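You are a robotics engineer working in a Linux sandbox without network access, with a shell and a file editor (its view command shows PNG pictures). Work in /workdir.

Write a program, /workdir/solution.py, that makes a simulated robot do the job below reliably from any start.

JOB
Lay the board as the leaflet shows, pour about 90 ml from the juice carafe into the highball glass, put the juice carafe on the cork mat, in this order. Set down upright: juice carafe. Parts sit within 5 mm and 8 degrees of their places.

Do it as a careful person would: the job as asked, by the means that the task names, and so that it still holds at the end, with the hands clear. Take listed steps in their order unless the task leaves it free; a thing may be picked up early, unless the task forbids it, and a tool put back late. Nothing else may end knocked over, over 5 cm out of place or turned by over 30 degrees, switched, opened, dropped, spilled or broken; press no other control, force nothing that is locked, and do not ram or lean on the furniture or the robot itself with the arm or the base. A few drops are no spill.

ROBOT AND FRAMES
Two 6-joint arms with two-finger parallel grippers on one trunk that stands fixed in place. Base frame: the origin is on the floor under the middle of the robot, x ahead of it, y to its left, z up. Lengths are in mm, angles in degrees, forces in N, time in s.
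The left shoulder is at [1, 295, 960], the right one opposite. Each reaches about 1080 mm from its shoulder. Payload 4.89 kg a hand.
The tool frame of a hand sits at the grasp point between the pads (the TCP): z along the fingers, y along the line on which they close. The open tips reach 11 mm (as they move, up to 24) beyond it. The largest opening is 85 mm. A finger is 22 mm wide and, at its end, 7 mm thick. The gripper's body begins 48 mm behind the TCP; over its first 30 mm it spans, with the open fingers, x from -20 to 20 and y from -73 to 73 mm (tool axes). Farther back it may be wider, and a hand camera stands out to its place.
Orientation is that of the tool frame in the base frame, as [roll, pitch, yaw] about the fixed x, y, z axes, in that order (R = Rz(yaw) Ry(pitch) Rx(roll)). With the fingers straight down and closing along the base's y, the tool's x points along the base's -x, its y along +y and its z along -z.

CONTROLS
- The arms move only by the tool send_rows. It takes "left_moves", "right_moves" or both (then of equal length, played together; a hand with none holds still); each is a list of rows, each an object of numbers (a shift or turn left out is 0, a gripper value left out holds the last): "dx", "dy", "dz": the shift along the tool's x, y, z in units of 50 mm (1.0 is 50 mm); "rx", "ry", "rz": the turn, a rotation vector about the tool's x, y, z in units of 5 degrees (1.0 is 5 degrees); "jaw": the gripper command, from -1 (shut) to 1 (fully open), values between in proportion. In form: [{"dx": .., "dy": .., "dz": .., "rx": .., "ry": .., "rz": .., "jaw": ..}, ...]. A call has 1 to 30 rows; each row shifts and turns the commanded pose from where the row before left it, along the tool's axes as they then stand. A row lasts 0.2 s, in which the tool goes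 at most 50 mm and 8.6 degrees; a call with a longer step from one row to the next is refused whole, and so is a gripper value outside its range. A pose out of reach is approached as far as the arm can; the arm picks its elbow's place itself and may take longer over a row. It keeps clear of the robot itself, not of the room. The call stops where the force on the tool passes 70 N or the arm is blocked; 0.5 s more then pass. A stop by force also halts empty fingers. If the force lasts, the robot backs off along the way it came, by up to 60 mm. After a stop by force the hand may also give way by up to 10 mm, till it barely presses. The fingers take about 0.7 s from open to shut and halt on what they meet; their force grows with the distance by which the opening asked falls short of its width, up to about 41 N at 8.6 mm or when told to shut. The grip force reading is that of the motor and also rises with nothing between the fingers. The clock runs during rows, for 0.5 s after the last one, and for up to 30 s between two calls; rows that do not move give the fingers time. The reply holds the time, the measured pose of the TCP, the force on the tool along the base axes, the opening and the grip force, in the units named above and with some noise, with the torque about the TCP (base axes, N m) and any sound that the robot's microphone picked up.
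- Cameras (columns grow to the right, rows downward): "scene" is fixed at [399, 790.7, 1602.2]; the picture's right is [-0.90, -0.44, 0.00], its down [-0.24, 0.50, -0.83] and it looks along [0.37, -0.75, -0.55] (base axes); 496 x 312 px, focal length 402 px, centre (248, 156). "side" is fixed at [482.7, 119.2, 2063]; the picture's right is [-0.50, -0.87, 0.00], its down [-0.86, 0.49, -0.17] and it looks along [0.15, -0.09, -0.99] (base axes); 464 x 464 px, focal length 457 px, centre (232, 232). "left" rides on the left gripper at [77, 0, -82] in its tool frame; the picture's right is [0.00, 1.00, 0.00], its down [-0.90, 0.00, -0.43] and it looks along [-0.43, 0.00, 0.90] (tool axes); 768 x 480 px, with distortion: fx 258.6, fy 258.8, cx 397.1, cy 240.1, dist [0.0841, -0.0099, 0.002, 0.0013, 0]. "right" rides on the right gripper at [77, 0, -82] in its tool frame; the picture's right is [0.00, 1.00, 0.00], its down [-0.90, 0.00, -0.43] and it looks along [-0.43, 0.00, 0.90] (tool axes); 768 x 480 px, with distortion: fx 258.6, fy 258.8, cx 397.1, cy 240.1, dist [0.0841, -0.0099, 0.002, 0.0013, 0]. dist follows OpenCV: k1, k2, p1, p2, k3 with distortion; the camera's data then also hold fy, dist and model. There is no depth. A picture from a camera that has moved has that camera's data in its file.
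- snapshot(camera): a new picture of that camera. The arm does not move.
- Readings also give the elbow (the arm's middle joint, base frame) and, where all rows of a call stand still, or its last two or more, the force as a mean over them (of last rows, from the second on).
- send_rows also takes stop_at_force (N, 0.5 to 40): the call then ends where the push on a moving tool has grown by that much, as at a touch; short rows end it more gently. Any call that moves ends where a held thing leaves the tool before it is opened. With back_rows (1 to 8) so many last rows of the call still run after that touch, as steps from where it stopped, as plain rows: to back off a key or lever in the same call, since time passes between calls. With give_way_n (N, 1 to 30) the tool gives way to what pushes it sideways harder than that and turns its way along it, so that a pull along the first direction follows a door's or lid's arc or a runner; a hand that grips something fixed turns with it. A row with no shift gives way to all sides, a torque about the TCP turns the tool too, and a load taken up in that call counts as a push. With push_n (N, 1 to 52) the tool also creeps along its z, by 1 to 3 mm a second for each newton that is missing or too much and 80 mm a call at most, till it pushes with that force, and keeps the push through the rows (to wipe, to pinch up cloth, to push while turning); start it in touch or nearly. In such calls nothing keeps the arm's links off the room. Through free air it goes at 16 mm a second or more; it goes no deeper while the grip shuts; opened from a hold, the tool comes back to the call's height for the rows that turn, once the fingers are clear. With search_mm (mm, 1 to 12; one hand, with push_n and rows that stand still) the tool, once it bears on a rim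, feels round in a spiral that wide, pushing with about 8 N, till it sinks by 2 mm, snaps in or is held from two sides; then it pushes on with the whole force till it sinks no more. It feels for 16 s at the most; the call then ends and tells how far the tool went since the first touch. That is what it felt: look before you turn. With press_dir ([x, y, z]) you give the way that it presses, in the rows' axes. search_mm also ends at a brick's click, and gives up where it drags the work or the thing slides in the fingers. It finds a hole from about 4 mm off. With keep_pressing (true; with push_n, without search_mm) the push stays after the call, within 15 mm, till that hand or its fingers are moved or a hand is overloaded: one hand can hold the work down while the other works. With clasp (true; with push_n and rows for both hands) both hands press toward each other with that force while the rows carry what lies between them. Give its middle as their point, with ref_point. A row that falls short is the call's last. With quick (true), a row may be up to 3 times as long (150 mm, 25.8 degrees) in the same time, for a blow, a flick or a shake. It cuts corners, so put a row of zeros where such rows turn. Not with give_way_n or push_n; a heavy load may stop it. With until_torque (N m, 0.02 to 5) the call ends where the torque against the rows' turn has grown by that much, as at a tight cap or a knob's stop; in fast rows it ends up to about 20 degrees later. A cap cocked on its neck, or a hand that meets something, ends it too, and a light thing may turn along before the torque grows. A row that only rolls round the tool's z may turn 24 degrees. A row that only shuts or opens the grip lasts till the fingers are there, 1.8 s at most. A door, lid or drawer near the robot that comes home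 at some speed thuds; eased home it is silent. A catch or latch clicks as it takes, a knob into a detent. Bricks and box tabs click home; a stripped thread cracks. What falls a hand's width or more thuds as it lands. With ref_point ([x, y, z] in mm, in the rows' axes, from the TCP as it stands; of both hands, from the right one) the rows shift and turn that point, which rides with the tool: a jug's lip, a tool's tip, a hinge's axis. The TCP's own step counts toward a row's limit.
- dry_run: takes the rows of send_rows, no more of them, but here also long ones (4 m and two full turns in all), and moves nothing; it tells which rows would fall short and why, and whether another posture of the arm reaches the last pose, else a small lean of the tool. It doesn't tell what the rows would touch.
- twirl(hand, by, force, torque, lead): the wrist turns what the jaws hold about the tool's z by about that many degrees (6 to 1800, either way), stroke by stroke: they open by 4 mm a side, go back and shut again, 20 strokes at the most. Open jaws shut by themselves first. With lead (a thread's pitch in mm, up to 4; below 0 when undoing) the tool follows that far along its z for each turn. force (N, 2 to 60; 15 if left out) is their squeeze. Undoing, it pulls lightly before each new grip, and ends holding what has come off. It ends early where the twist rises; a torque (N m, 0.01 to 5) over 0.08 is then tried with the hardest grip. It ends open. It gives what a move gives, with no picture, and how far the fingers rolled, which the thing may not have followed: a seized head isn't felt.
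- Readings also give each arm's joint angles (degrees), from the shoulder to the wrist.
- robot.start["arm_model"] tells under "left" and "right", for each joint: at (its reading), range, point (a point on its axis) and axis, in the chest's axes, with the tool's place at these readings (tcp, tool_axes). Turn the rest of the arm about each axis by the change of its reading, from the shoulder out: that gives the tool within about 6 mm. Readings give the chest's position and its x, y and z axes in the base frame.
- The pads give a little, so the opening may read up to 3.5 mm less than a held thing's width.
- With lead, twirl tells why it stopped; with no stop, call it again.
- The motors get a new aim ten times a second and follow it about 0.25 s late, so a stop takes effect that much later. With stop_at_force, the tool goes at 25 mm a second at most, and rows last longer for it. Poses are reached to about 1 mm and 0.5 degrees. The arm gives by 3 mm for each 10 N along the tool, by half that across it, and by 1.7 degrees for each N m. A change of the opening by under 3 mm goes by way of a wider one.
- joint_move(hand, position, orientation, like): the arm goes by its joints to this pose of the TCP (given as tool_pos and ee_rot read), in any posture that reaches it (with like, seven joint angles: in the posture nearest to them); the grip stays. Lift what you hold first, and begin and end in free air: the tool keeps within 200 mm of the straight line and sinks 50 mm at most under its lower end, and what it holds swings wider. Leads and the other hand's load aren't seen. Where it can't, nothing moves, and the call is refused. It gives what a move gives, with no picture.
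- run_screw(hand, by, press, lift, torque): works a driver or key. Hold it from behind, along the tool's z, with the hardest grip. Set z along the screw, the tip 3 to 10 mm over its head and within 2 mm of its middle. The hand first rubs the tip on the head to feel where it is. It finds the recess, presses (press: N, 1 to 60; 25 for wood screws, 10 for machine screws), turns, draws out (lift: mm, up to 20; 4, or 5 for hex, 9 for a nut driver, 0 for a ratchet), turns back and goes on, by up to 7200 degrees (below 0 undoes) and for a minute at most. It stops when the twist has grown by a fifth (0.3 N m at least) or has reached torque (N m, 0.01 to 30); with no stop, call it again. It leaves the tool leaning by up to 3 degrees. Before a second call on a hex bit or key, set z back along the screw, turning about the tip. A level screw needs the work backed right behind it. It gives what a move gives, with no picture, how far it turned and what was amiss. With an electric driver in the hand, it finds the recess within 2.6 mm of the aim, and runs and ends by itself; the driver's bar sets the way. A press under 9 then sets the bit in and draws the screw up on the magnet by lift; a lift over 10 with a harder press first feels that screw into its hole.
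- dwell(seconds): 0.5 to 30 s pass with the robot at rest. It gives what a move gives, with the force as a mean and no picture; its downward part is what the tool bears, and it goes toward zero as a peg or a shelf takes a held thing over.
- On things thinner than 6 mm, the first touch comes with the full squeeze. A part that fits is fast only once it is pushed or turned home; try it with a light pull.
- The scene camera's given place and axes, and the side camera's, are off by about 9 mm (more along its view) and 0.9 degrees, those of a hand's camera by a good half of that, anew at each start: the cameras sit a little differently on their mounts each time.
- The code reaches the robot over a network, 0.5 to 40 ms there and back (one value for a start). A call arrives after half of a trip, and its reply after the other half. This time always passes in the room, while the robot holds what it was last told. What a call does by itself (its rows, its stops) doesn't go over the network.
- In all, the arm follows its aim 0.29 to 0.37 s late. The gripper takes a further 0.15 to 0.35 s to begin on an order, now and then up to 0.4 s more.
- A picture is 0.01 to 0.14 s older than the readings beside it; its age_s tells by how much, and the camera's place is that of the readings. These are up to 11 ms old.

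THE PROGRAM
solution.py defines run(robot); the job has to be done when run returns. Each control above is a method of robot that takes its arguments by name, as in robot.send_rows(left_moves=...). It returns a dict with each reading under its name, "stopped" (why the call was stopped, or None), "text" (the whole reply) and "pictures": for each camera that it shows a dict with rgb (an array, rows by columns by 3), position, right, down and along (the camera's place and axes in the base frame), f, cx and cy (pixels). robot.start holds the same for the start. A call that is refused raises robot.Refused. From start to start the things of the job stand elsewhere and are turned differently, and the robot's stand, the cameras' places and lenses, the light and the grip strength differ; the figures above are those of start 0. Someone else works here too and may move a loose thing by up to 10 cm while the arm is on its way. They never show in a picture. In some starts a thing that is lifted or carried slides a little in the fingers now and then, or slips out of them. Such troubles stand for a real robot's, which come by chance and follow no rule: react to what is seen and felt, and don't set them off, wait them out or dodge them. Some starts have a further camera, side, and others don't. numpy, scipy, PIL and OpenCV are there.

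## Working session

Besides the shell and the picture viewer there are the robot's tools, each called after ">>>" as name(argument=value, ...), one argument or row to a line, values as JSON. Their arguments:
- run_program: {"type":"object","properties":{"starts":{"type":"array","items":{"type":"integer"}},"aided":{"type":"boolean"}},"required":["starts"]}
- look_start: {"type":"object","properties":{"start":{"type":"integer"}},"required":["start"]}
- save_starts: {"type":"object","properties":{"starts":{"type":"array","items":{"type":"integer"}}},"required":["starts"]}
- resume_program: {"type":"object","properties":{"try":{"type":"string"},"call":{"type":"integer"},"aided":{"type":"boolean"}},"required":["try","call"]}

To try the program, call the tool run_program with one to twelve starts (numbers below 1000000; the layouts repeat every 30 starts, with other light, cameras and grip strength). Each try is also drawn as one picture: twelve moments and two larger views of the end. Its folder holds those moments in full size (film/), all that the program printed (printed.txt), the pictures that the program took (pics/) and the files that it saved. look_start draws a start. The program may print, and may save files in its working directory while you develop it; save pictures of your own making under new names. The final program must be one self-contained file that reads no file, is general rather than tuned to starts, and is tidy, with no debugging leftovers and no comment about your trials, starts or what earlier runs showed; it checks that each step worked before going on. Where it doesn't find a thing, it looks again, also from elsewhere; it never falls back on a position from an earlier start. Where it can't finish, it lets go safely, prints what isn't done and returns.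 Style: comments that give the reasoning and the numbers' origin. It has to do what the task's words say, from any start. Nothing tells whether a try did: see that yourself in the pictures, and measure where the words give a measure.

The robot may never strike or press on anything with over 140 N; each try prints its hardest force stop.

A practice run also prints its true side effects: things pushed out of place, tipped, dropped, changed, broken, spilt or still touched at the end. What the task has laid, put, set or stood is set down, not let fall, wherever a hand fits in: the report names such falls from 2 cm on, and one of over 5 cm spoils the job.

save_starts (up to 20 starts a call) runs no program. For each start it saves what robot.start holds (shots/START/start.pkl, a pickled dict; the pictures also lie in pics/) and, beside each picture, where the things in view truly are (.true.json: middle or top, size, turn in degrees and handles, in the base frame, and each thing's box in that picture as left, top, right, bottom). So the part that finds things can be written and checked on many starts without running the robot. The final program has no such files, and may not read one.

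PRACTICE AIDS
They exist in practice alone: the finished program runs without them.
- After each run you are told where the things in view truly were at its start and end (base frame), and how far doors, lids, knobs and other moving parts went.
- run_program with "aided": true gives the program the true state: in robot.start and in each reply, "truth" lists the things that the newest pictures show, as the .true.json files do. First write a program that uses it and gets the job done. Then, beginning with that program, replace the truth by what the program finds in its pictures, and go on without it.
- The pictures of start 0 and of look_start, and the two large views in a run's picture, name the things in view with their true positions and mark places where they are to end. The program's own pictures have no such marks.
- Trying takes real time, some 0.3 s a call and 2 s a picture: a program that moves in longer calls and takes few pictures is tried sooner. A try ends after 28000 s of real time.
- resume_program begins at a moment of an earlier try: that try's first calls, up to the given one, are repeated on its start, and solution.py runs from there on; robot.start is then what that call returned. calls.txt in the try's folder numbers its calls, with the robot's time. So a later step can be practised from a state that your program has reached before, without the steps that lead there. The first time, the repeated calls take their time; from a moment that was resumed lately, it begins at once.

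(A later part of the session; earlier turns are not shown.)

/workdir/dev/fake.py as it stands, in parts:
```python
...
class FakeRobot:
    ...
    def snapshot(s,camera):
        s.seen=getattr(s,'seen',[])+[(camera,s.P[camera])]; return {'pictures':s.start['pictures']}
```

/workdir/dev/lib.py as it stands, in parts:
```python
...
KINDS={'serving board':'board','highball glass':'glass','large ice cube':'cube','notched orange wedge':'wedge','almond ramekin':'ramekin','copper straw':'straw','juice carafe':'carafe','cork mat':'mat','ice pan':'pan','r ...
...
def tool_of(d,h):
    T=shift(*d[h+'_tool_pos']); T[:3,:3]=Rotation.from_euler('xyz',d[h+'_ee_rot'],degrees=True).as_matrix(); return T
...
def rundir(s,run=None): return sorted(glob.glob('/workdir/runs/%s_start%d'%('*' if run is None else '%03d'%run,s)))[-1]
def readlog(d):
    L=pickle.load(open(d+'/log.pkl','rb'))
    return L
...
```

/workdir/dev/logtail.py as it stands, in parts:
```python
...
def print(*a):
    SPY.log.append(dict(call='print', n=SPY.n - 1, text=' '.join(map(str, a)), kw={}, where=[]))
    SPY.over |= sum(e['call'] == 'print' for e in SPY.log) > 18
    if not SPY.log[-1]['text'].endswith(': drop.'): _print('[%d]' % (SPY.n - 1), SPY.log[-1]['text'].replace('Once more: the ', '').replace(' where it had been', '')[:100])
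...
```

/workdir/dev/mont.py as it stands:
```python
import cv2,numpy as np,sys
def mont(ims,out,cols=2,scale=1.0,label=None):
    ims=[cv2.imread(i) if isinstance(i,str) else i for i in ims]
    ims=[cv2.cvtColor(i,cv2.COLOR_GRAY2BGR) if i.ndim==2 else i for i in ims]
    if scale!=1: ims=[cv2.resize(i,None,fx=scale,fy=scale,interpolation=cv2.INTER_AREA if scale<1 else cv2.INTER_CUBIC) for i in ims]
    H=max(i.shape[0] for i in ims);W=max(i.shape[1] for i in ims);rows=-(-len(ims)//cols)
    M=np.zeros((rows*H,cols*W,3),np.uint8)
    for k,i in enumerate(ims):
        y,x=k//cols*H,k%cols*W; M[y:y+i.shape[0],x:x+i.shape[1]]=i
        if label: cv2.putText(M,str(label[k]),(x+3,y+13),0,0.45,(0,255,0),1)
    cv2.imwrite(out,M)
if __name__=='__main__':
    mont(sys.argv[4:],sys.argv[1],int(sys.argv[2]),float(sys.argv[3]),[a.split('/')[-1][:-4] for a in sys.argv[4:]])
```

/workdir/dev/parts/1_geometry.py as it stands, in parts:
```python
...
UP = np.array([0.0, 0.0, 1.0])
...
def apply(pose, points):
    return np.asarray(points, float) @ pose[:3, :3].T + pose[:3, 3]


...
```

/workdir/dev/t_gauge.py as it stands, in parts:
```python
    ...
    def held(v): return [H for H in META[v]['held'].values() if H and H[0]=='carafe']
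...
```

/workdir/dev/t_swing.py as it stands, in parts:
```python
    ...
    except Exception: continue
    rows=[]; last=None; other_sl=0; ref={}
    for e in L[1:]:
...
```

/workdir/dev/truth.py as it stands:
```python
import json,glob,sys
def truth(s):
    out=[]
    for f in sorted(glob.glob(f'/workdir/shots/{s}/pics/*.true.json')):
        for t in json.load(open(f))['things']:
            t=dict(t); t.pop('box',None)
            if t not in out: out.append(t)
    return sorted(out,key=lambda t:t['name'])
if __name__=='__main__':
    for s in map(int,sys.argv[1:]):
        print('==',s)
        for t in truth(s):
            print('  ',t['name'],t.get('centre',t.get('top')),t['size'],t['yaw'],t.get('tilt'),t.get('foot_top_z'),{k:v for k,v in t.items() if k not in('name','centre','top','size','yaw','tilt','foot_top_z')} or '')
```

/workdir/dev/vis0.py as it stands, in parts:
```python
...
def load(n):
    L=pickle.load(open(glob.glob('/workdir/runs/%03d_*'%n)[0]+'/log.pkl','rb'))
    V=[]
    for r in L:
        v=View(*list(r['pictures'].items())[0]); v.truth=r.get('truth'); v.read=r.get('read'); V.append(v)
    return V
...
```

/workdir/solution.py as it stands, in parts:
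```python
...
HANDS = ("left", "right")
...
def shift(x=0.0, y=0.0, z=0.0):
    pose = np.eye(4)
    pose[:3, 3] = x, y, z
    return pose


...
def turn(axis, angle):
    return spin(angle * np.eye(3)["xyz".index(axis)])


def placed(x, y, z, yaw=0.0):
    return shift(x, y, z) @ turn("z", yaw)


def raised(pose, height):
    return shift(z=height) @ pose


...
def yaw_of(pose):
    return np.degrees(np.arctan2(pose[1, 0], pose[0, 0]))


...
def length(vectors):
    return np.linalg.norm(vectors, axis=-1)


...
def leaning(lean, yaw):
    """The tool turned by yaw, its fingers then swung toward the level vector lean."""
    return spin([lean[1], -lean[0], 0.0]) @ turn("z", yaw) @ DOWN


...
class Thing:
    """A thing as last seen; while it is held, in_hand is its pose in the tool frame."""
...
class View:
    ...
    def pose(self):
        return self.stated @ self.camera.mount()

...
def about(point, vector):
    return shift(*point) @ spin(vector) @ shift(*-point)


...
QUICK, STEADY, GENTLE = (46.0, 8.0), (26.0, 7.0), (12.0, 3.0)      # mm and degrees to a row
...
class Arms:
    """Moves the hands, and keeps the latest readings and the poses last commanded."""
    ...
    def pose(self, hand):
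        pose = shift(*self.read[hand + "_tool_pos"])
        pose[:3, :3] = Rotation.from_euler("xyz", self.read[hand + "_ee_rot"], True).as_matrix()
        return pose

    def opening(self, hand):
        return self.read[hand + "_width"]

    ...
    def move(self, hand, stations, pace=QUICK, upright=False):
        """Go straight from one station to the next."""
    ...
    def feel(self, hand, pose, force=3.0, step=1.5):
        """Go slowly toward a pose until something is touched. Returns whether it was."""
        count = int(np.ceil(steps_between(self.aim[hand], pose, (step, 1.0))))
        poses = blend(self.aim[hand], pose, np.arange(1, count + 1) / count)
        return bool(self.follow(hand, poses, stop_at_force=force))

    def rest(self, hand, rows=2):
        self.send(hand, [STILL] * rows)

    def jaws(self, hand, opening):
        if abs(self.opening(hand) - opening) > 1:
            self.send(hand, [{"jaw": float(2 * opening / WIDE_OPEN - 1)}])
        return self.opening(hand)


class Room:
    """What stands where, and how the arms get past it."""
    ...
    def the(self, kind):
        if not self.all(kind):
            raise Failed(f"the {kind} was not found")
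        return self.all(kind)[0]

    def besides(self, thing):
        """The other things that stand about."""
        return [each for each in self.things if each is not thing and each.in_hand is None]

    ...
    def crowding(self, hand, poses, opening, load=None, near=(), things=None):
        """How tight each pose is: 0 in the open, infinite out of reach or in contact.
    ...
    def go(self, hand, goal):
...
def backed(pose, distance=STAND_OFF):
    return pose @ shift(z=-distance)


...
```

>>> run_program(
  starts=[351,355,345],
  aided=true,
)

```text
start 351: the program ran to its end; ended at 787 s after 426 calls; force stops 0; side effects: none; picture: runs/029_start351/film.png
truly, at the start (base frame, mm): serving board middle [718.0, -23.0, 956.0], turned -85.0 degrees; highball glass middle [582.0, -361.0, 1017.0], turned 130.0 degrees; large ice cube middle [822.0, 306.0, 963.0], turned 37.0 degrees; large ice cube middle [922.0, 179.0, 959.0], turned 0.0 degrees; large ice cube middle [1033.0, 250.0, 959.0], turned -27.0 degrees; large ice cube middle [648.0, 166.0, 959.0], turned 152.0 degrees; notched orange wedge middle [845.0, 92.0, 983.0], turned 127.0 degrees; almond ramekin middle [549.0, -221.0, 962.0], turned 53.0 degrees; copper straw middle [833.0, -108.0, 965.0], turned -83.0 degrees; juice carafe middle [697.0, -254.0, 1018.0], turned 21.0 degrees; cork mat top [720.0, -360.0, 950.0], turned -90.0 degrees; rocks glass middle [510.0, 10.0, 1002.0], turned -79.0 degrees
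truly, at the end (base frame, mm): serving board middle [718.0, -23.0, 956.0], turned -85.0 degrees; highball glass middle [732.0, 26.0, 1032.0], turned 134.0 degrees; large ice cube middle [732.0, 33.0, 1014.0], turned -19.0 degrees; large ice cube middle [728.0, 26.0, 1042.0], turned -43.0 degrees; large ice cube middle [731.0, 24.0, 1070.0], turned -91.0 degrees; large ice cube middle [738.0, 24.0, 986.0], turned 149.0 degrees; notched orange wedge middle [730.0, 54.0, 1103.0], turned 94.0 degrees; almond ramekin middle [740.0, -83.0, 977.0], turned 58.0 degrees; copper straw middle [673.0, -27.0, 964.0], turned -85.0 degrees; juice carafe middle [722.0, -360.0, 1023.0], turned -124.0 degrees; cork mat top [720.0, -360.0, 950.0], turned -90.0 degrees
[66] glass did not show.
[141] cube did not show.
[285] Poured 29 ml.
[343] Poured 77 ml.
[404] Poured 85 ml.
[426] All steps are done.
real 1247 cpu 163 sim 787 calls 427

start 355: the program ran to its end; ended at 713 s after 379 calls; force stops 0; side effects: none; picture: runs/029_start355/film.png
truly, at the start (base frame, mm): serving board middle [752.0, -79.0, 956.0], turned -86.0 degrees; highball glass middle [520.0, -283.0, 1017.0], turned 123.0 degrees; large ice cube middle [697.0, 217.0, 963.0], turned -79.0 degrees; large ice cube middle [734.0, 87.0, 959.0], turned -49.0 degrees; large ice cube middle [631.0, -1.0, 959.0], turned 28.0 degrees; large ice cube middle [881.0, 228.0, 959.0], turned 77.0 degrees; notched orange wedge middle [881.0, 141.0, 983.0], turned -120.0 degrees; almond ramekin middle [610.0, -264.0, 962.0], turned -9.0 degrees; copper straw middle [886.0, -187.0, 965.0], turned -106.0 degrees; juice carafe middle [777.0, -261.0, 1018.0], turned -85.0 degrees; cork mat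 top [720.0, -360.0, 950.0], turned -90.0 degrees; rocks glass middle [510.0, 10.0, 1002.0], turned -79.0 degrees
truly, at the end (base frame, mm): serving board middle [752.0, -79.0, 956.0], turned -86.0 degrees; highball glass middle [762.0, -28.0, 1032.0], turned 142.0 degrees; large ice cube middle [763.0, -27.0, 1014.0], turned -119.0 degrees; large ice cube middle [755.0, -31.0, 1042.0], turned -66.0 degrees; large ice cube middle [761.0, -24.0, 986.0], turned -31.0 degrees; large ice cube middle [762.0, -28.0, 1070.0], turned 120.0 degrees; notched orange wedge middle [759.0, -1.0, 1103.0], turned 94.0 degrees; almond ramekin middle [773.0, -139.0, 977.0], turned -20.0 degrees; copper straw middle [706.0, -81.0, 964.0], turned -86.0 degrees; juice carafe middle [721.0, -361.0, 1023.0], turned 130.0 degrees; cork mat top [720.0, -360.0, 950.0], turned -90.0 degrees
[68] glass did not show.
[290] Poured 30 ml.
[348] Poured 90 ml.
[368] carafe did not show.
[379] All steps are done.
real 1029 cpu 157 sim 713 calls 380

start 345: the program ran to its end; ended at 591 s after 311 calls; force stops 0; side effects: none; picture: runs/029_start345/film.png
truly, at the start (base frame, mm): serving board middle [723.0, -119.0, 956.0], turned -55.0 degrees; highball glass middle [544.0, -356.0, 1017.0], turned 164.0 degrees; large ice cube middle [590.0, 245.0, 959.0], turned 113.0 degrees; large ice cube middle [652.0, 112.0, 959.0], turned 157.0 degrees; large ice cube middle [720.0, 104.0, 959.0], turned -152.0 degrees; large ice cube middle [614.0, 177.0, 959.0], turned -109.0 degrees; notched orange wedge middle [795.0, 61.0, 983.0], turned -85.0 degrees; almond ramekin middle [526.0, -138.0, 962.0], turned -139.0 degrees; copper straw middle [890.0, -38.0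, 965.0], turned -103.0 degrees; juice carafe middle [946.0, -322.0, 1018.0], turned -175.0 degrees; cork mat top [720.0, -360.0, 950.0], turned -90.0 degrees; rocks glass middle [510.0, 10.0, 1002.0], turned -79.0 degrees
truly, at the end (base frame, mm): serving board middle [723.0, -119.0, 956.0], turned -55.0 degrees; highball glass middle [708.0, -69.0, 1032.0], turned 109.0 degrees; large ice cube middle [710.0, -68.0, 986.0], turned 65.0 degrees; large ice cube middle [709.0, -68.0, 1042.0], turned 125.0 degrees; large ice cube middle [715.0, -68.0, 1070.0], turned -144.0 degrees; large ice cube middle [709.0, -75.0, 1014.0], turned -131.0 degrees; notched orange wedge middle [692.0, -47.0, 1103.0], turned 125.0 degrees; almond ramekin middle [771.0, -161.0, 977.0], turned -180.0 degrees; copper straw middle [686.0, -146.0, 964.0], turned -56.0 degrees; juice carafe middle [719.0, -357.0, 1023.0], turned -118.0 degrees; cork mat top [720.0, -360.0, 950.0], turned -90.0 degrees
[163] glass did not show.
[224] straw did not show.
[280] Poured 84 ml.
[300] carafe did not show.
[311] All steps are done.
real 847 cpu 155 sim 591 calls 312
```

```bash
cd /workdir; python3 dev/t_swing.py '0[12]*' | cut -c1-110 | awk 'NR<=28 || NR%6==0'; cat > /tmp/sw.py <<'E'
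exec(open('/workdir/dev/lib.py').read())
L=readlog(rundir(int(sys.argv[1])))
last=None
for e in L[1:]:
    if e['call']=='print': print('  >>',e['text']); continue
    if e['call']=='snapshot':
        for h,H in (e.get('held') or {}).items():
            if not H or H[0]!='carafe': continue
            P=tool_of(last,h); T=[t for t in e['truth'] if KINDS.get(t['name'])==H[0]]
            if not T: continue
            t=T[0]; c=apply(np.linalg.inv(P),t['centre']); B=P@H[1]
            print(e['n'],e['where'][-4:-3],'g%.0f w%.1f'%(last[h+'_gripper_force'],last[h+'_width']),'c',c.round(0),'bel',apply(H[1],72.5*UP).round(0),'tilt',t['tilt'],'bel %.0f'%np.degrees(np.arccos(min(B[2,2],1))),'T',np.round(last[h+'_wrist_torque'],2))
    elif 'left_width' in e: last=e
E
python3 /tmp/sw.py 351
```

```text
  >> Once more: the glass did not show where it had been.
  >> Once more: the cube did not show where it had been.
247 ['pour'] g20 w57.0 c [23.  0. 42.] bel [23. -0. 43.] tilt 0 bel 0 T [0.03 0.   0.02]
251 ['pour'] g20 w57.0 c [23.  0. 42.] bel [22. -0. 42.] tilt 0 bel 0 T [-0.01  0.    0.02]
255 ['pour'] g19 w57.0 c [23. -0. 43.] bel [22. -0. 42.] tilt 0 bel 0 T [0.   0.01 0.01]
259 ['pour'] g20 w57.0 c [23.  0. 42.] bel [23. -0. 42.] tilt 1 bel 0 T [0.   0.02 0.02]
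263 ['advance'] g20 w56.5 c [20. -1. 44.] bel [22. -0. 42.] tilt 48 bel 52 T [0.17 0.12 0.04]
273 ['pour'] g17 w55.6 c [16.  0. 47.] bel [19.  0. 43.] tilt 6 bel 0 T [-0.03 -0.01  0.  ]
277 ['pour'] g18 w55.6 c [16. -0. 47.] bel [15. -0. 46.] tilt 1 bel 0 T [-0.02  0.04 -0.03]
281 ['pour'] g18 w55.6 c [15.  0. 47.] bel [15. -0. 46.] tilt 0 bel 0 T [-0.01  0.02 -0.02]
285 ['pour'] g18 w55.6 c [15.  0. 46.] bel [15. -0. 46.] tilt 1 bel 0 T [-0.02  0.   -0.02]
  >> Poured 29 ml.
288 ['pour'] g18 w55.6 c [16. -1. 47.] bel [15. -0. 46.] tilt 1 bel 0 T [0.02 0.02 0.04]
291 ['set_aside'] g18 w55.6 c [15. -0. 47.] bel [15. -0. 46.] tilt 1 bel 0 T [ 0.01  0.   -0.01]
309 ['pour'] g20 w56.1 c [24. -0. 43.] bel [23. -0. 43.] tilt 0 bel 0 T [-0.04  0.01 -0.03]
313 ['pour'] g20 w56.1 c [24. -1. 43.] bel [23. -0. 43.] tilt 0 bel 0 T [ 0.01  0.   -0.01]
317 ['pour'] g20 w56.1 c [24. -0. 43.] bel [23. -0. 43.] tilt 0 bel 0 T [0.01 0.01 0.01]
321 ['pour'] g20 w56.1 c [24. -0. 43.] bel [23. -0. 43.] tilt 0 bel 0 T [-0.01  0.01 -0.01]
325 ['advance'] g19 w55.6 c [21. -0. 45.] bel [23. -0. 43.] tilt 53 bel 57 T [ 0.17  0.03 -0.03]
335 ['pour'] g19 w55.6 c [21.  0. 45.] bel [21. -0. 44.] tilt 1 bel 0 T [-0.03 -0.01  0.03]
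339 ['pour'] g18 w55.6 c [21. -1. 45.] bel [21. -0. 44.] tilt 1 bel 0 T [-0.01  0.   -0.01]
343 ['pour'] g19 w55.6 c [21. -1. 46.] bel [21. -0. 44.] tilt 1 bel 0 T [ 0.01  0.02 -0.03]
  >> Poured 77 ml.
346 ['pour'] g18 w55.6 c [21. -0. 45.] bel [21. -0. 44.] tilt 1 bel 0 T [0.01 0.01 0.  ]
349 ['set_aside'] g19 w55.6 c [21.  0. 45.] bel [21. -0. 44.] tilt 1 bel 0 T [ 0.01  0.04 -0.01]
367 ['pour'] g19 w56.1 c [22. -0. 43.] bel [23. -0. 43.] tilt 0 bel 0 T [-0.01 -0.03 -0.02]
371 ['pour'] g20 w56.1 c [22.  0. 43.] bel [23. -0. 42.] tilt 0 bel 0 T [-0.03  0.03 -0.01]
375 ['pour'] g20 w56.1 c [22.  0. 43.] bel [23. -0. 42.] tilt 0 bel 0 T [-0.03  0.   -0.01]
379 ['pour'] g20 w56.1 c [23.  0. 43.] bel [23. -0. 42.] tilt 0 bel 0 T [-0.03 -0.01 -0.01]
383 ['advance'] g20 w56.1 c [22. -1. 43.] bel [23. -0. 42.] tilt 64 bel 65 T [0.14 0.06 0.  ]
392 ['pour'] g19 w55.4 c [20.  0. 45.] bel [23. -0. 42.] tilt 4 bel 0 T [-0.02 -0.03 -0.02]
396 ['pour'] g19 w55.4 c [20. -1. 45.] bel [20. -0. 43.] tilt 0 bel 0 T [-0.04  0.    0.01]
400 ['pour'] g20 w55.4 c [20. -0. 45.] bel [20. -0. 43.] tilt 0 bel 0 T [ 0.01 -0.01  0.  ]
404 ['pour'] g19 w55.4 c [20. -0. 44.] bel [20. -0. 43.] tilt 1 bel 0 T [ 0.02 -0.02  0.  ]
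  >> Poured 85 ml.
407 ['put'] g19 w55.4 c [21. -0. 45.] bel [20. -0. 43.] tilt 0 bel 0 T [0.   0.02 0.  ]
411 ['put'] g19 w55.4 c [20. -0. 44.] bel [20. -0. 43.] tilt 0 bel 0 T [-0.03  0.04 -0.03]
  >> All steps are done.Traceback (most recent call last):
  File "/workdir/dev/t_swing.py", line 8, in <module>
    if e['call']=='snapshot':
       ~^^^^^^^^
KeyError: 'call'
```

```bash
cd /workdir; sed -i "s/    rows=\[\]; last=None; other_sl=0; ref={}/    if 'call' not in L[1]: continue\n    rows=[]; last=None; other_sl=0; ref={}/" dev/t_swing.py; timeout 500 python3 dev/t_swing.py '0[12]*' > /tmp/sw.txt; wc -l /tmp/sw.txt; cut -c1-110 /tmp/sw.txt | awk 'NR<=24 || NR%8==0'; awk '{print $2}' /tmp/sw.txt | sort | uniq -c | tr '\n' ' '
```

```text
49 /tmp/sw.txt
029:351 g20 w57.0 l30 az20 F-3.0 mv[1,1,3] tilt[0,1] o0 [29,77,85]
016:78 g20 w56.9 l30 az0 F-4.7 mv[1,1] tilt[52,0] o19 [95]
029:355 g21 w56.4 l30 az20 F-3.7 mv[1,1,1] tilt[0,0] o0 [30,90]
016:75 g22 w56.7 l30 az40 F-3.4 mv[1,7,7] tilt[51,11] o19 [53,67,70]
018:115 g23 w55.5 l30 az20 F-3.3 mv[1,1] tilt[51,1] o0 [88]
018:127 g23 w57.0 l30 az0 F-4.5 mv[3,4,4] tilt[47,0] o0 [91]
022:273 g25 w56.6 l30 az20 F-4.0 mv[0,0,0] tilt[0,0] o0 [89]
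016:68 g25 w56.1 l30 az20 F-4.6 mv[1,0] tilt[52,0] o1 [99]
029:345 g26 w56.8 l30 az40 F-3.6 mv[1,0,1] tilt[0,0] o0 [84]
017:89 g27 w57.6 l30 az0 F-3.7 mv[1,1] tilt[52,0] o0 [93]
022:297 g28 w57.1 l30 az0 F-3.2 mv[0,1,0] tilt[0,1] o0 [81,97]
021:266 g29 w57.4 l30 az0 F-4.2 mv[0,1,1] tilt[0,0] o0 [88]
016:83 g29 w57.2 l30 az0 F-4.1 mv[0,1] tilt[52,0] o0 [93]
017:90 g29 w57.4 l30 az0 F-3.5 mv[0,0] tilt[52,0] o0 [93]
016:74 g30 w56.1 l30 az20 F-2.5 mv[1,1] tilt[52,1] o1 [99]
015:63 g30 w57.1 l30 az20 F-4.4 mv[1,1,1] tilt[49,70] o1 [29,19,19,18,48,81,10]
018:133 g31 w57.3 l45 az56 F-3.7 mv[1,1] tilt[52,0] o2 [88]
016:77 g31 w55.9 l30 az20 F-4.1 mv[0,1] tilt[52,0] o0 [96]
018:123 g32 w56.3 l30 az20 F-3.6 mv[1,1,0] tilt[52,0] o0 [89]
021:256 g32 w57.8 l30 az0 F-3.3 mv[1,1,0] tilt[0,0] o1 [87]
017:92 g32 w57.2 l30 az0 F-2.8 mv[2,4,3] tilt[51,5] o0 [85]
017:111 g33 w55.5 l30 az20 F-3.2 mv[1,1] tilt[52,0] o0 [93]
022:276 g33 w55.9 l30 az40 F-3.2 mv[1,1,1] tilt[1,0] o0 [85]
021:253 g33 w55.6 l30 az20 F-3.0 mv[1,1,1] tilt[0,0] o0 [90]
015:61 g37 w57.1 l45 az56 F-3.8 mv[1,1,1] tilt[51,80] o0 []
021:267 g42 w57.6 l30 az0 F-3.0 mv[0,1,1] tilt[0,0] o0 [86]
021:263 g44 w57.5 l30 az0 F-3.9 mv[1,0,1] tilt[0,0] o0 [85]
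      2 g20       1 g21       1 g22       2 g23       2 g25       1 g26       1 g27       1 g28       3 g29       2 g30       2 g31       3 g32       4 g33       1 g34       3 g35       2 g36       1 g37       2 g38       3 g39       1 g40       6 g42       3 g43       2 g44 
```

```bash
cd /workdir; cat dev/lib.py | cut -c1-220; cat dev/t_plan.py | cut -c1-200; sed -n 135,150p dev/parts/1_geometry.py
```

```text
import glob,sys,pickle,time,os
sys.path.insert(0,'/workdir/dev')
for _f in sorted(glob.glob('/workdir/dev/parts/*.py')): exec(compile(open(_f).read(),_f,'exec'))
np.set_printoptions(suppress=True,precision=2,linewidth=180)
from mont import mont
from truth import truth
KINDS={'serving board':'board','highball glass':'glass','large ice cube':'cube','notched orange wedge':'wedge','almond ramekin':'ramekin','copper straw':'straw','juice carafe':'carafe','cork mat':'mat','ice pan':'pan','r
def start(s): return pickle.load(open(f'/workdir/shots/{s}/start.pkl','rb'))
def tool_of(d,h):
    T=shift(*d[h+'_tool_pos']); T[:3,:3]=Rotation.from_euler('xyz',d[h+'_ee_rot'],degrees=True).as_matrix(); return T
def true_pose(t):
    k=KINDS.get(t['name']); c=np.array(t.get('centre',t.get('top')),float); yaw=t['yaw']
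    if k=='mat': return placed(c[0],c[1],945,yaw)
    if k=='straw': return placed(*c,yaw)
    if k=='wedge': return placed(*c,yaw)@turn('x',-69 if t['tilt']>50 else 0)@shift(z=-15.5)
    if k=='leaflet': return placed(c[0],c[1],945,yaw+90)@shift(-98.6)
    if k=='carafe': yaw-=90
    return placed(c[0],c[1],t['foot_top_z'][0],yaw)
def true_things(T): return [Thing(KINDS[t['name']],true_pose(t)) for t in T if t['name'] in KINDS and not (t['name']=='cork mat' and 'top' not in t)]
def rundir(s,run=None): return sorted(glob.glob('/workdir/runs/%s_start%d'%('*' if run is None else '%03d'%run,s)))[-1]
def readlog(d):
    L=pickle.load(open(d+'/log.pkl','rb'))
    return L
def dec(p): return dict(p,rgb=cv2.imdecode(p['rgb'],1))
class Log:
    def __init__(s,d,cal=True):
        s.dir=d; s.L=L=readlog(d); st=L[0]
        s.cams={n:Camera(dec(p),tool_of(st,n) if n in HANDS else None) for n,p in st['pictures'].items()}
        s.first=[View(s.cams[n],dec(p)) for n,p in st['pictures'].items()]
        a=work_area(s.first); s.area=a[np.minimum(length(a-[60,420,960]),length(a-[60,-420,960]))<REACH]
        s.views=[]; last=st; s.things=[]
        for e in L[1:]:
            if e['call']!='snapshot': last=e if 'left_width' in e else last; continue
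            n,p=list(e['pictures'].items())[0]
            H=(e.get('held') or {}).get(n); load=H and Thing(H[0],None,H[1])
            v=View(s.cams[n],dec(p),tool_of(last,n) if n in HANDS else None,last.get(n+'_width',85.),load); s.views.append(v); META[v]=dict(name=n,read=last,truth=e.get('truth',[]),where=e['where'],n=e['n'],note=e.get('n
        s.by={META[v]['n']:v for v in s.views}
        s.survey=[]
        for v in s.views:
            if 'sweep' not in META[v]['where']: break
            s.survey.append(v)
        for T in [st.get('truth',[])]+[META[v]['truth'] for v in s.survey]:
            for t in true_things(T):
                if not any(o.kind==t.kind and apart(o.pose,t.pose)<10 for o in s.things): s.things.append(t)
        for h in HANDS:
            if any(v.camera is s.cams[h] for v in s.survey): s.cams[h].balance([v.rgb for v in s.survey if v.camera is s.cams[h]])
        s.flip=False
        if cal:
            f=d+'/cal.pkl'
            if not os.path.exists(f):
                r=calibrate(s.survey,s.area); pickle.dump(({h:s.cams[h].error for h in HANDS},r),open(f,'wb'))
            m,s.res=pickle.load(open(f,'rb'))
            for h in HANDS: s.cams[h].error=m[h]
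            for t in s.things:
                if t.kind=='wedge' and t.pose[2,2]<.9:
                    c=apply(t.pose,(0,0,15.5)); alt=shift(*c)@turn('z',180)@shift(*-c)@t.pose
                    if fit('wedge',alt,s.survey,(),(.3,)).score>fit('wedge',t.pose,s.survey,(),(.3,)).score: t.pose=alt; s.flip=True
import weakref
META=weakref.WeakKeyDictionary()
def bgr(v): return v.rgb[:,:,::-1].copy()
def err(kind,pose,true):
    d=pose[:3,3]-true[:3,3]; a=wrapped(yaw_of(pose)-yaw_of(true),180 if kind=='wedge' and true[2,2]>.9 else SYMMETRY[kind]) if kind in SYMMETRY else 0
    return np.r_[d,a]
SURV=(60,61,62,63,64,65,66,67,71,73,76,81)
def pmap(f,xs):
    import multiprocessing as mp
    cv2.setNumThreads(0)
    with mp.get_context('fork').Pool(2,maxtasksperchild=1) as p: return p.map(f,xs,1)

def overlay(v,kind,poses,size=240,mm=110):
    c=apply(poses[0],SURFACE[kind].mean(0)); px=v.pixels(c); k=size/mm*length(v.eye()-c)/258*(v.local(c)[2]/length(v.eye()-c))
    im=cv2.warpAffine(np.uint8(np.clip(bgr(v)/np.exp(v.camera.white[::-1])*190,0,255)),np.array([[k,0,size/2-k*px[0]],[0,k,size/2-k*px[1]]]),(size,size),flags=cv2.INTER_CUBIC)
    for P,col in zip(poses,((0,200,0),(255,0,0),(0,0,255))):
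        for f,pts,_ in marks_of(kind,apply(np.linalg.inv(P),v.eye())):
            if f=='edge':
                for q in (v.pixels(apply(P,pts.mean(1)))-px)*k+size/2: cv2.circle(im,tuple(q.round().astype(int).tolist()),1,col,-1)
    return im
def nearest(views,kind,pose,n=2):
    S=apply(pose,SURFACE[kind]); return sorted([v for v in views if v.at(v.free,S).mean()>.6],key=lambda v:length(v.eye()-S.mean(0)))[:n]
def layout(s): return [Thing(k,p.copy()) for k,p in pickle.load(open('/workdir/dev/layouts.pkl','rb'))[s%30]]
def planview(things,size=330):
    im=np.full((size*750//1150,size,3),255,np.uint8); k=size/1150
    for t in things:
        for part in PARTS[t.kind]:
            P=apply(t.pose,part); q=np.int32(np.c_[(600-P[:,1])*k,(1150-P[:,0])*k]*8)
            cv2.polylines(im,[cv2.convexHull(q)],True,{'wedge':(0,120,255),'cube':(255,0,0),'straw':(0,0,200),'carafe':(200,0,200),'glass':(0,160,0)}.get(t.kind,(70,70,70)),1,cv2.LINE_AA,3)
    return im
def checks(G):
    """(view, role, believed thing, true pose, others) for each confirming picture of a log"""
    lastheld=None; seenkeys=[]
    for v in G.views:
        M=META[v]; W=M['where']; B=M['belief']; H=(M['held'] or {}).get(M['name']); P=M['tool']
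        if H: lastheld=H[0]
        loose=[t for t in B if t.in_hand is None]; ahead=apply(P,(0,0,75)); out=[]
        near=lambda T:min(T,key=lambda t:length(apply(t.pose,(0,0,HOLDS[t.kind].height if t.kind in HOLDS else 0))-ahead)) if T else None
        if W[-2]=='pick': out.append(('pick',near([t for t in loose if t.kind in HOLDS])))
        if W[-2] in('put','set_aside'): out.append(('after',near([t for t in loose if t.kind==('glass' if lastheld=='cube' and W[-2]=='put' else lastheld)])))
        if H and W[-3]=='carry_over' and W[-4] in('put','pour'): out.append(('base-'+H[0],near([t for t in loose if t.kind==({'cube':'glass','wedge':'glass','carafe':'mat'}.get(H[0],'board') if W[-4]=='put' else 'board')
        for role,t in out:
            T=[q for q in true_things(M['truth']) if t and q.kind==t.kind]
            if not T or any(r==role and steps_between(P,Q,(10,5))<1 and k==len(B) for r,Q,k in seenkeys): continue
            seenkeys.append((role,P,len(B)))
            tp=min(T,key=lambda q:apart(q.pose,t.pose)).pose
            if t.kind=='wedge' and tp[2,2]<.9:
                c=apply(tp,(0,0,15.5)); alt=shift(*c)@turn('z',180)@shift(*-c)@tp
                if G.flip: tp=alt
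            yield v,role,t,tp,[o for o in loose if o is not t]

def synthetic(seed):
    """a layout mixed from the known ones; returns things and the start whose robot stand it uses"""
    rng=np.random.default_rng(seed); A=pickle.load(open('/workdir/dev/layouts.pkl','rb'))
    def frame(s): m=[p for k,p in A[s] if k=='mat'][0]; return placed(*m[:2,3],0,45*(s==16))
    s0=int(rng.integers(30)); F=frame(s0)
    def dense(t):
        if t.kind in BLOCKS: return np.vstack([apply(t.pose@f,np.array(list(product(np.linspace(-.5,.5,2+int(sz[0]//8)),np.linspace(-.5,.5,2+int(sz[1]//8)),(0,.3,1))))*sz) for sz,f in BLOCKS[t.kind][:1 if t.kind=='leafle
        return t.surface()
    while True:
        T=[Thing(k,p.copy()) for k,p in A[s0] if k in('mat','tumbler')]
        for grp in (('leaflet',),('board',),('straw','rest'),('cup','wedge'),('pan',),('carafe',),('glass',),('ramekin',))+(('cube',),)*4:
            for _ in range(60):
                s=int(rng.integers(30)); N=[Thing(k,F@np.linalg.inv(frame(s))@p) for k,p in A[s] if k in grp]
                if grp==('cube',): N=[N[rng.integers(4)]]
                c=N[0].pose[:3,3]*[1,1,0]; k=grp[0]
                J=shift(*c+np.r_[rng.uniform(-1,1,2)*(8 if k=='leaflet' else 22),0])@turn('z',rng.uniform(-1,1)*{'leaflet':2,'board':18,'straw':12}.get(k,180)+180*(k=='board' and rng.random()<.3))@shift(*-c)
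                for t in N: t.pose=J@t.pose
                if k=='cube':
                    pan=[t for t in T if t.kind=='pan'][0]; N[0].pose[2,3]=945+4*(np.abs(pan.local(N[0].pose[:3,3])[:2]).max()<75)
                if all(o.distance(dense(t)).min()>1.5 and t.distance(dense(o)).min()>1.5 and (apart(o.pose,t.pose)>28 or o.kind=='pan' and k=='cube') and not (o.kind in('pan','tumbler') and k!='cube' and apart(o.pose,t.p
            else: break
        else: return T,s0
import os; os.environ['OPENBLAS_NUM_THREADS']='1'
exec(open('/workdir/dev/lib.py').read()); exec(open('/workdir/dev/fake.py').read())
def one(arg):
    s,seed=arg if isinstance(arg,tuple) else (arg,0)
    things,s0=synthetic(s) if s>=1000 else (layout(s),s%30)
    job=Job(FakeRobot(s0)); room=job.room; room.things=things; out=[f'{arg}:']; t0=time.time(); A=job.eyes.area
    E=ConvexHull(A[:,:2]).equations; room.bare=A,-(A[:,:2]@E[:,:2].T+E[:,2]).max(1)
    if seed:
        rng=np.random.default_rng(seed*100+s)
        for t in room.things:
            if t.kind not in HOLDS or t.kind=='cup': continue
            for _ in range(30):
                d=rng.uniform(30,100)*ring(1,0,36)[rng.integers(36)]; x,y,_z=t.pose[:3,3]+d; yaw=yaw_of(t.pose)+rng.uniform(-40,40); z=ground(np.array([x,y,0]),room.things)
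                P=placed(x,y,z+4*(t.kind=='straw'),yaw)@turn('x',-69*(t.kind=='wedge' and rng.random()<.6))
                S=apply(P,SURFACE[t.kind]); me=Thing(t.kind,P)
                if z<950 and (np.array([x,y])@E[:,:2].T+E[:,2]).max()<-45 and all(o.distance(S).min()>(6 if o.kind!='pan' or z==945 else 2) and me.distance(o.surface()).min()>6 and apart(o.pose,P)>45*
    def pick(thing,plan):
        out.append('%s%s:%s%.1f'%(thing.kind[:3],'*'*(posture(thing.kind,thing.pose)!=thing.kind),plan.hand[0].upper(),plan.cost)); job.last=thing
        if thing.kind=='carafe': out.append('tilt%d az%d'%(length(lean_and_yaw(plan.grip.pose)[0]),lean_and_yaw(plan.grip.pose)[1]))
    def set_aside(hand,spot): job.last.pose=spot; job.last=None; out[-1]+='>(%d,%d)'%tuple(spot[:2,3])
    job.pick,job.set_aside=pick,set_aside; job.eyes.search=lambda *a:None
    for step in ('glass','ice','ice','ice','ice','wedge','ramekin','straw','juice'):
        kind=STEPS[step][0]; job.last=None
        try:
            for _ in range(4):
                if not job.last: job.advance(step)
        except Failed as e:
            job.last=max(room.all(kind),key=lambda t:length(t.pose[:2,3])); t=job.last; n=min(room.besides(t),key=lambda o:o.distance(t.surface()).min())
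            out.append('%s%s:FAIL(%d,%d by %s %d)'%(kind,'*'*(posture(kind,t.pose)!=kind),*t.pose[:2,3],n.kind,n.distance(t.surface()).min()))
        if job.last is None: out.append('LOOP'); break
        if kind=='cube': room.things.remove(job.last)
        else: job.last.pose=job.places(kind)[1][0]
    if seed or s>=1000 or 'BRIEF' in os.environ: out=out[:1]+[o for o in out[1:] if '(' in o or o=='LOOP' or (':' in o and float(o.split(':')[1][1:])>2.5)]
    return ' '.join(out)+' t%.0f'%(time.time()-t0)
R=pmap(one,eval(sys.argv[1]) if len(sys.argv)>1 else SURV)
print('\n'.join(r for r in R if ('FAIL' in r or 'LOOP' in r if 'FAILS' in os.environ else len(r.split())>2)),'\nof',len(R),'failed',sum('FAIL' in r or 'LOOP' in r for r in R))

def lean_and_yaw(pose):
    level = pose[:2, 2]
    lean = level / max(length(level), 1e-9) * np.degrees(np.arctan2(length(level), -pose[2, 2]))
    return lean, yaw_of(spin([-lean[1], lean[0], 0.0]) @ pose @ DOWN)


# ---------------------------------------------------------------- the robot's shape

# From robot.start["arm_model"], turned back to all joints at zero.
UPPER_ARM, FOREARM, WRIST_SIDE, WRIST_LINK, TOOL_LENGTH = 425.0, 392.0, 134.0, 100.0, 242.0
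# The joints' ranges, cut where the arm nears a stretched elbow or a straight wrist.
JOINT_LOW = np.array([-120.0, -50.0, 7.0, -60.0, 18.0, -171.0])
JOINT_HIGH = np.array([120.0, 100.0, 152.0, 200.0, 162.0, 171.0])
SHOULDER_CORNER = (215.0, 72.0)  # of its housing: from the first joint's axis, and inward of the arm
REACH = 1040.0                   # on the counter, from the first joint's axis
```

```bash
cd /workdir; python3 dev/trace.py 351 225 247 carafe | cut -c1-120
```

```text
225 review/look_round/go/move L17 t446 [ 722.3 42.7 1338.8] l25 y-60 w32.5 g0 F[-0.6 0.5 0.1]
226 review/look_round/snap/rest L1 t447 [ 722.3 42.9 1338.9] l25 y-60 w32.5 g0 F[0.1 0.4 0.1]
227 review/look_round/snap SNAP carafe[ 697. -254. 945.] y-69
228 review/look_round/go/move L12 t450 [ 631.5 26.9 1289.1] l25 y-0 w32.5 g0 F[ 0. -0.3 0.8]
229 review/look_round/snap/rest L1 t451 [ 631.6 26.9 1289. ] l25 y-0 w32.5 g0 F[ 0.8 -0.2 0.5]
230 review/look_round/snap SNAP carafe[ 697. -254. 945.] y-69
231 review/look_round/go/move L8 t453 [ 645. -22.6 1288.9] l25 y30 w32.5 g0 F[ 1. -1.8 0.1]
232 review/look_round/snap/rest L1 t454 [ 645.1 -22.5 1288.8] l25 y30 w32.5 g0 F[-0.4 -1.2 -0.1]
233 review/look_round/snap SNAP carafe[ 697. -254. 945.] y-69
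234 advance/fetch/pick/park/go/move L16 t459 [ 360.9 462.2 1274.8] l0 y-0 w32.5 g0 F[-0.5 0.1 0.4]
235 advance/fetch/pick/jaws R1 t461 [ 359.5 -462. 1274.2] l0 y-0 w85.2 g0 F[ 1.1 0.4 -0.4]
236 advance/fetch/pick/go/move R16 t464 [ 697.6 -217.5 1126.5] l30 y-91 w85.2 g0 F[ 0.6 0.7 -0.1]
237 advance/fetch/pick/snap/rest R1 t465 [ 697.5 -217.8 1126.7] l30 y-91 w85.2 g0 F[-0.4 0.1 0.2]
238 advance/fetch/pick/snap SNAP carafe[ 697. -254. 945.] y-69
239 advance/fetch/pick/move R2 t467 [ 695.7 -222.7 1117.9] l30 y-90 w85.2 g0 F[-0.5 -0.2 -0.1]
240 advance/fetch/pick/take/feel R20 t471 [ 695.7 -252.7 1065.4] l30 y-90 w85.2 g0 F[ 1.4 -0.4 -0.1]
241 advance/fetch/pick/take/jaws R1 t473 [ 695.3 -252.3 1065.6] l30 y-90 w57.0 g20 F[-0.1 0.6 0.5]
242 advance/fetch/pick/take/rest R1 t474 [ 695.3 -252.3 1065.6] l30 y-90 w57.0 g20 F[ 0.5 -0.4 -0.4]
243 advance/fetch/pick/move R8 t476 [ 696. -252.7 1105.4] l30 y-90 w57.0 g21 F[-0.7 -0.2 -1.9]
244 advance/pour/carry_over/go/move R19 t481 [ 745.9 -159.1 1135.1] l30 y7 w57.0 g20 F[ 0. 0.1 -3.7]
245 advance/pour/carry_over/go/move R17 t485 [ 795.5 -65.8 1136.2] l30 y105 w57.0 g20 F[ 0.6 0.2 -3.5]
246 ur/carry_over/check_load/snap/rest R1 t486 [ 795.6 -65.5 1135.8] l30 y105 w57.0 g20 F[ 0.2 -0.2 -3. ]
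247 ce/pour/carry_over/check_load/snap SNAP carafe[ 795. -64. 1015.] y126
```

>>> save_starts(
  starts=[351,355,357],
)

```text
shots/351: start.pkl, pics/000_scene.true.json, pics/000_right.true.json, pics/000_left.true.json, pics/000_side.true.json
shots/355: start.pkl, pics/000_scene.true.json, pics/000_right.true.json, pics/000_left.true.json, pics/000_side.true.json
shots/357: start.pkl, pics/000_scene.true.json, pics/000_right.true.json, pics/000_left.true.json, pics/000_side.true.json
```

```bash
cd /workdir; cat > dev/x_grip.py <<'E'

import pickle
def run(robot):
    st=pickle.load(open('/workdir/shots/351/start.pkl','rb'))
    class R:
        start=st; Refused=robot.Refused
        def __getattr__(s,n): return getattr(robot,n)
    arms=Arms(R()); h='right'; arms.rest(h,1); arms.aim={k:arms.pose(k) for k in HANDS}; room=Room(arms)
    L=pickle.load(open('/workdir/runs/029_start351/log.pkl','rb'))
    room.things=[Thing(k,p) for k,p,_ in [e for e in L if e['n']==233][0]['belief']]; del L
    C=room.the('carafe')
    def true():
        r=robot.snapshot(camera=h); t=[t for t in r['truth'] if t['name']=='juice carafe'][0]; return t
    def take(g):
        arms.jaws(h,85); room.go(h,backed(C.pose@g)); t=true(); C.pose=placed(*t['centre'][:2],945,t['yaw']-90)
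        arms.move(h,[backed(C.pose@g,50)],GENTLE); hit=arms.feel(h,C.pose@g,5,3); arms.jaws(h,0); arms.rest(h,1)
        C.in_hand=np.linalg.inv(g); room.held[h]=C; arms.move(h,[raised(arms.aim[h],60)],GENTLE); return hit
    def down(spot):
        tool=spot@np.linalg.inv(C.in_hand); arms.move(h,[raised(tool,60),raised(tool,15)],GENTLE); arms.feel(h,raised(tool,-10)); arms.jaws(h,85); C.in_hand=None; room.held[h]=None; C.pose=spot
        arms.move(h,[backed(arms.aim[h])],GENTLE)
    def G(tilt,height,deep,yaw=0):
        g=placed(0,0,height,yaw)@leaning((tilt,0),0)@shift(z=deep)
        if not(g[0,2]>0 and g[0,0]<0): g=placed(0,0,height,yaw+180)@leaning((-tilt,0),0)@shift(z=deep)
        assert g[0,2]>0 and g[0,0]<0
        return g
    opts=[(sum(room.crowding(h,[backed(placed(x,y,945,a)@G(*t),b) for t in TESTS for b in (0,70)],85,None,(),room.besides(C))),x,y,a) for x in (540,580,620) for y in (-200,-260,-320,-380) for a in range(-90,91,15)]
    print(min(opts)); spot=placed(*min(opts)[1:3],945,min(opts)[3])
    g=G(30,119,-3); take(g); room.go(h,raised(spot@g,60)); down(spot)
    for T in TESTS:
        g=G(*T); hit=take(g); P0=arms.aim[h]; out=[]; c0=None
        for a in (0,40,54,54):
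            arms.move(h,[about(P0[:3,3],a*C.pose[:3,1])@P0],GENTLE); arms.rest(h,20 if len(out)==3 else 2); t=true(); c=apply(np.linalg.inv(arms.pose(h)),t['centre'])
            out.append('%d:%d c%s w%.1f T%.2f'%(a,t['tilt'],c[::2].round().astype(int),arms.opening(h),length(arms.read[h+'_wrist_torque'])))
        arms.move(h,[P0],GENTLE); arms.rest(h,2); t=true(); print(T,'hit'*hit,'g%.0f'%arms.read[h+'_gripper_force'],' | '.join(out),'| back',t['tilt'])
        C.in_hand=np.linalg.inv(arms.pose(h))@placed(*t['centre'],yaw_of(C.pose))@turn('y',-t['tilt'])@shift(z=-72.5); down(spot)
E
(cat dev/parts/*.py dev/x_grip.py; echo "TESTS=[(30,119,-3),(30,112,-3),(30,116,3),(45,119,-2),(45,108,-2),(45,114,5),(60,100,0),(60,108,7),(68,88,0)]") > solution.py
```

```text
(no output)
```

>>> resume_program(
  try="029_start351",
  call=234,
  aided=true,
)

```text
start 351: the program ran to its end; ended at 868 s after 248 calls; force stops 0; side effects: none; picture: runs/031_start351/film.png
truly, at the start (base frame, mm): serving board middle [718.0, -23.0, 956.0], turned -85.0 degrees; highball glass middle [582.0, -361.0, 1017.0], turned 130.0 degrees; large ice cube middle [822.0, 306.0, 963.0], turned 37.0 degrees; large ice cube middle [922.0, 179.0, 959.0], turned 0.0 degrees; large ice cube middle [1033.0, 250.0, 959.0], turned -27.0 degrees; large ice cube middle [648.0, 166.0, 959.0], turned 152.0 degrees; notched orange wedge middle [845.0, 92.0, 983.0], turned 127.0 degrees; almond ramekin middle [549.0, -221.0, 962.0], turned 53.0 degrees; copper straw middle [833.0, -108.0, 965.0], turned -83.0 degrees; juice carafe middle [697.0, -254.0, 1018.0], turned 21.0 degrees; cork mat top [720.0, -360.0, 950.0], turned -90.0 degrees; rocks glass middle [510.0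, 10.0, 1002.0], turned -79.0 degrees
truly, at the end (base frame, mm): serving board middle [718.0, -23.0, 956.0], turned -85.0 degrees; highball glass middle [732.0, 26.0, 1032.0], turned 134.0 degrees; large ice cube middle [732.0, 33.0, 1014.0], turned -19.0 degrees; large ice cube middle [728.0, 26.0, 1042.0], turned -43.0 degrees; large ice cube middle [731.0, 24.0, 1070.0], turned -91.0 degrees; large ice cube middle [738.0, 24.0, 986.0], turned 149.0 degrees; notched orange wedge middle [730.0, 54.0, 1103.0], turned 94.0 degrees; almond ramekin middle [740.0, -83.0, 977.0], turned 58.0 degrees; copper straw middle [673.0, -27.0, 964.0], turned -85.0 degrees; juice carafe middle [539.0, -320.0, 1018.0], turned 180.0 degrees; cork mat top [720.0, -360.0, 950.0], turned -90.0 degrees; cork mat middle [720.0, -360.0, 948.0], turned -90.0 degrees; rocks glass middle [510.0, 10.0, 1002.0], turned -79.0 degrees; straw rest middle [833.0, -108.0, 955.0], turned -83.0 degrees
(np.float64(7.255026974087497e-05), 540, -320, 90)
(30, 119, -3)  g20 0:0 c[23 44] w57.0 T0.04 | 40:10 c[ 7 48] w57.0 T0.07 | 54:24 c[ 7 48] w57.0 T0.13 | 54:23 c[ 7 48] w57.0 T0.10 | back 10
(30, 112, -3)  g20 0:0 c[20 37] w57.1 T0.01 | 40:36 c[19 38] w57.1 T0.14 | 54:50 c[18 38] w57.1 T0.15 | 54:50 c[18 38] w57.1 T0.15 | back 4
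(30, 116, 3)  g19 0:0 c[22 36] w57.1 T0.04 | 40:40 c[21 36] w57.1 T0.15 | 54:54 c[21 35] w57.1 T0.16 | 54:54 c[21 35] w57.1 T0.17 | back 0
(45, 119, -2)  g20 0:0 c[33 36] w57.2 T0.04 | 40:40 c[33 37] w57.2 T0.14 | 54:54 c[33 36] w57.2 T0.22 | 54:54 c[33 36] w57.2 T0.20 | back 0
(45, 108, -2)  g20 0:0 c[25 28] w57.4 T0.04 | 40:40 c[25 28] w57.4 T0.11 | 54:54 c[25 28] w57.4 T0.15 | 54:54 c[25 28] w57.4 T0.16 | back 0
(45, 114, 5)  g19 0:0 c[29 24] w58.5 T0.01 | 40:40 c[28 25] w58.5 T0.12 | 54:54 c[29 24] w58.5 T0.19 | 54:54 c[28 24] w58.5 T0.17 | back 0
(60, 100, 0)  g20 0:0 c[23 14] w56.9 T0.02 | 40:40 c[23 15] w56.9 T0.09 | 54:54 c[23 14] w56.9 T0.15 | 54:54 c[23 14] w56.9 T0.13 | back 0
(60, 108, 7)  g20 0:0 c[31 10] w56.7 T0.03 | 40:40 c[31 10] w56.7 T0.16 | 54:54 c[31 10] w56.7 T0.13 | 54:54 c[31 10] w56.7 T0.17 | back 0
(68, 88, 0)  g20 0:0 c[14  6] w56.7 T0.05 | 40:40 c[14  5] w56.7 T0.06 | 54:54 c[14  6] w56.7 T0.10 | 54:54 c[14  6] w56.7 T0.08 | back 0
```

```bash
cd /workdir; python3 - <<'E'
s=open('dev/x_grip.py').read()
s=s.replace("arms.jaws(h,0); arms.rest(h,1)","arms.jaws(h,ASK[0]); arms.rest(h,1)").replace("    for T in TESTS:\n        g=","    ASK[0]=52\n    for T in TESTS:\n        g=")
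s=s.replace("for a in (0,40,54,54):","for a in (54,):").replace("20 if len(out)==3 else 2","8")
s=s.replace("'%d:%d c%s w%.1f T%.2f'%(a,t['tilt'],c[::2].round().astype(int),","'swing %d w%.1f T%.2f'%(a-t['tilt'],")
open('dev/x_grip2.py','w').write(s)
E
(cat dev/parts/*.py dev/x_grip2.py; echo "ASK=[0]; TESTS=[(*t,y) for t in [(30,119,-3),(30,115,3),(30,119,6),(38,110,0),(45,119,-2),(45,108,-2),(45,113,2),(55,104,-2)] for y in (0,20,-40)]") > solution.py
```

```text
(no output)
```

>>> resume_program(
  try="029_start351",
  call=234,
  aided=true,
)

```text
start 351: the program crashed; ended at 747 s after 141 calls; force stops 0; side effects: none; picture: runs/032_start351/film.png
truly, at the start (base frame, mm): serving board middle [718.0, -23.0, 956.0], turned -85.0 degrees; highball glass middle [582.0, -361.0, 1017.0], turned 130.0 degrees; large ice cube middle [822.0, 306.0, 963.0], turned 37.0 degrees; large ice cube middle [922.0, 179.0, 959.0], turned 0.0 degrees; large ice cube middle [1033.0, 250.0, 959.0], turned -27.0 degrees; large ice cube middle [648.0, 166.0, 959.0], turned 152.0 degrees; notched orange wedge middle [845.0, 92.0, 983.0], turned 127.0 degrees; almond ramekin middle [549.0, -221.0, 962.0], turned 53.0 degrees; copper straw middle [833.0, -108.0, 965.0], turned -83.0 degrees; juice carafe middle [697.0, -254.0, 1018.0], turned 21.0 degrees; cork mat top [720.0, -360.0, 950.0], turned -90.0 degrees; rocks glass middle [510.0, 10.0, 1002.0], turned -79.0 degrees
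truly, at the end (base frame, mm): serving board middle [718.0, -23.0, 956.0], turned -85.0 degrees; highball glass middle [732.0, 26.0, 1032.0], turned 134.0 degrees; large ice cube middle [731.0, 24.0, 1070.0], turned -91.0 degrees; notched orange wedge middle [730.0, 54.0, 1103.0], turned 94.0 degrees; almond ramekin middle [740.0, -83.0, 977.0], turned 58.0 degrees; copper straw middle [673.0, -27.0, 964.0], turned -85.0 degrees; juice carafe middle [537.0, -249.0, 1018.0], turned 51.0 degrees; cork mat top [720.0, -360.0, 950.0], turned -90.0 degrees; cork mat middle [720.0, -360.0, 948.0], turned -90.0 degrees; rocks glass middle [510.0, 10.0, 1002.0], turned -79.0 degrees; straw rest middle [833.0, -108.0, 955.0], turned -83.0 degrees
(np.float64(0.0), 540, -260, -45)
(30, 119, -3, 0)  g12 swing 41 w57.3 T0.05 | back 8
(30, 119, -3, 20)  g6 swing 32 w55.5 T0.11 | back 11
(30, 119, -3, -40)  g6 swing 19 w55.6 T0.18 | back 13
(30, 115, 3, 0)  g11 swing 1 w57.2 T0.16 | back 5
(30, 115, 3, 20)  g10 swing 4 w56.7 T0.18 | back 5
(30, 115, 3, -40)  g8 swing 19 w55.5 T0.18 | back 19
(30, 119, 6, 0)  g11 swing 1 w57.3 T0.13 | back 1
Traceback (most recent call last):
  File "solution.py", line 2232, in run
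    arms.move(h,[about(P0[:3,3],a*C.pose[:3,1])@P0],GENTLE); arms.rest(h,8); t=true(); c=apply(np.linalg.inv(arms.pose(h)),t['centre'])
    ~~~~~~~~~^^^^^^^^^^^^^^^^^^^^^^^^^^^^^^^^^^^^^^^^^^^^^^
  File "solution.py", line 1058, in move
    raise Failed(f"the {hand} arm stopped on its way: {why}")
<run_path>.Failed: the right arm stopped on its way: stopped in row 12 (right hand): the held thing left the tool; the commanded pose is now the measured one
```

```bash
cd /workdir; sed -i 's/arms.jaws(h,ASK\[0\]); arms.rest(h,1)/arms.jaws(h,0); arms.rest(h,1); ASK[0] and arms.jaws(h,arms.opening(h)-5.5)/' dev/x_grip2.py
(cat dev/parts/*.py dev/x_grip2.py; echo "ASK=[0]; TESTS=[(*t,y) for t in [(30,119,-3),(30,115,3),(30,119,6),(38,110,0),(45,119,-2),(45,108,-2),(45,113,2),(55,104,-2)] for y in (0,10,20,-40)]") > solution.py
```

```text
(no output)
```

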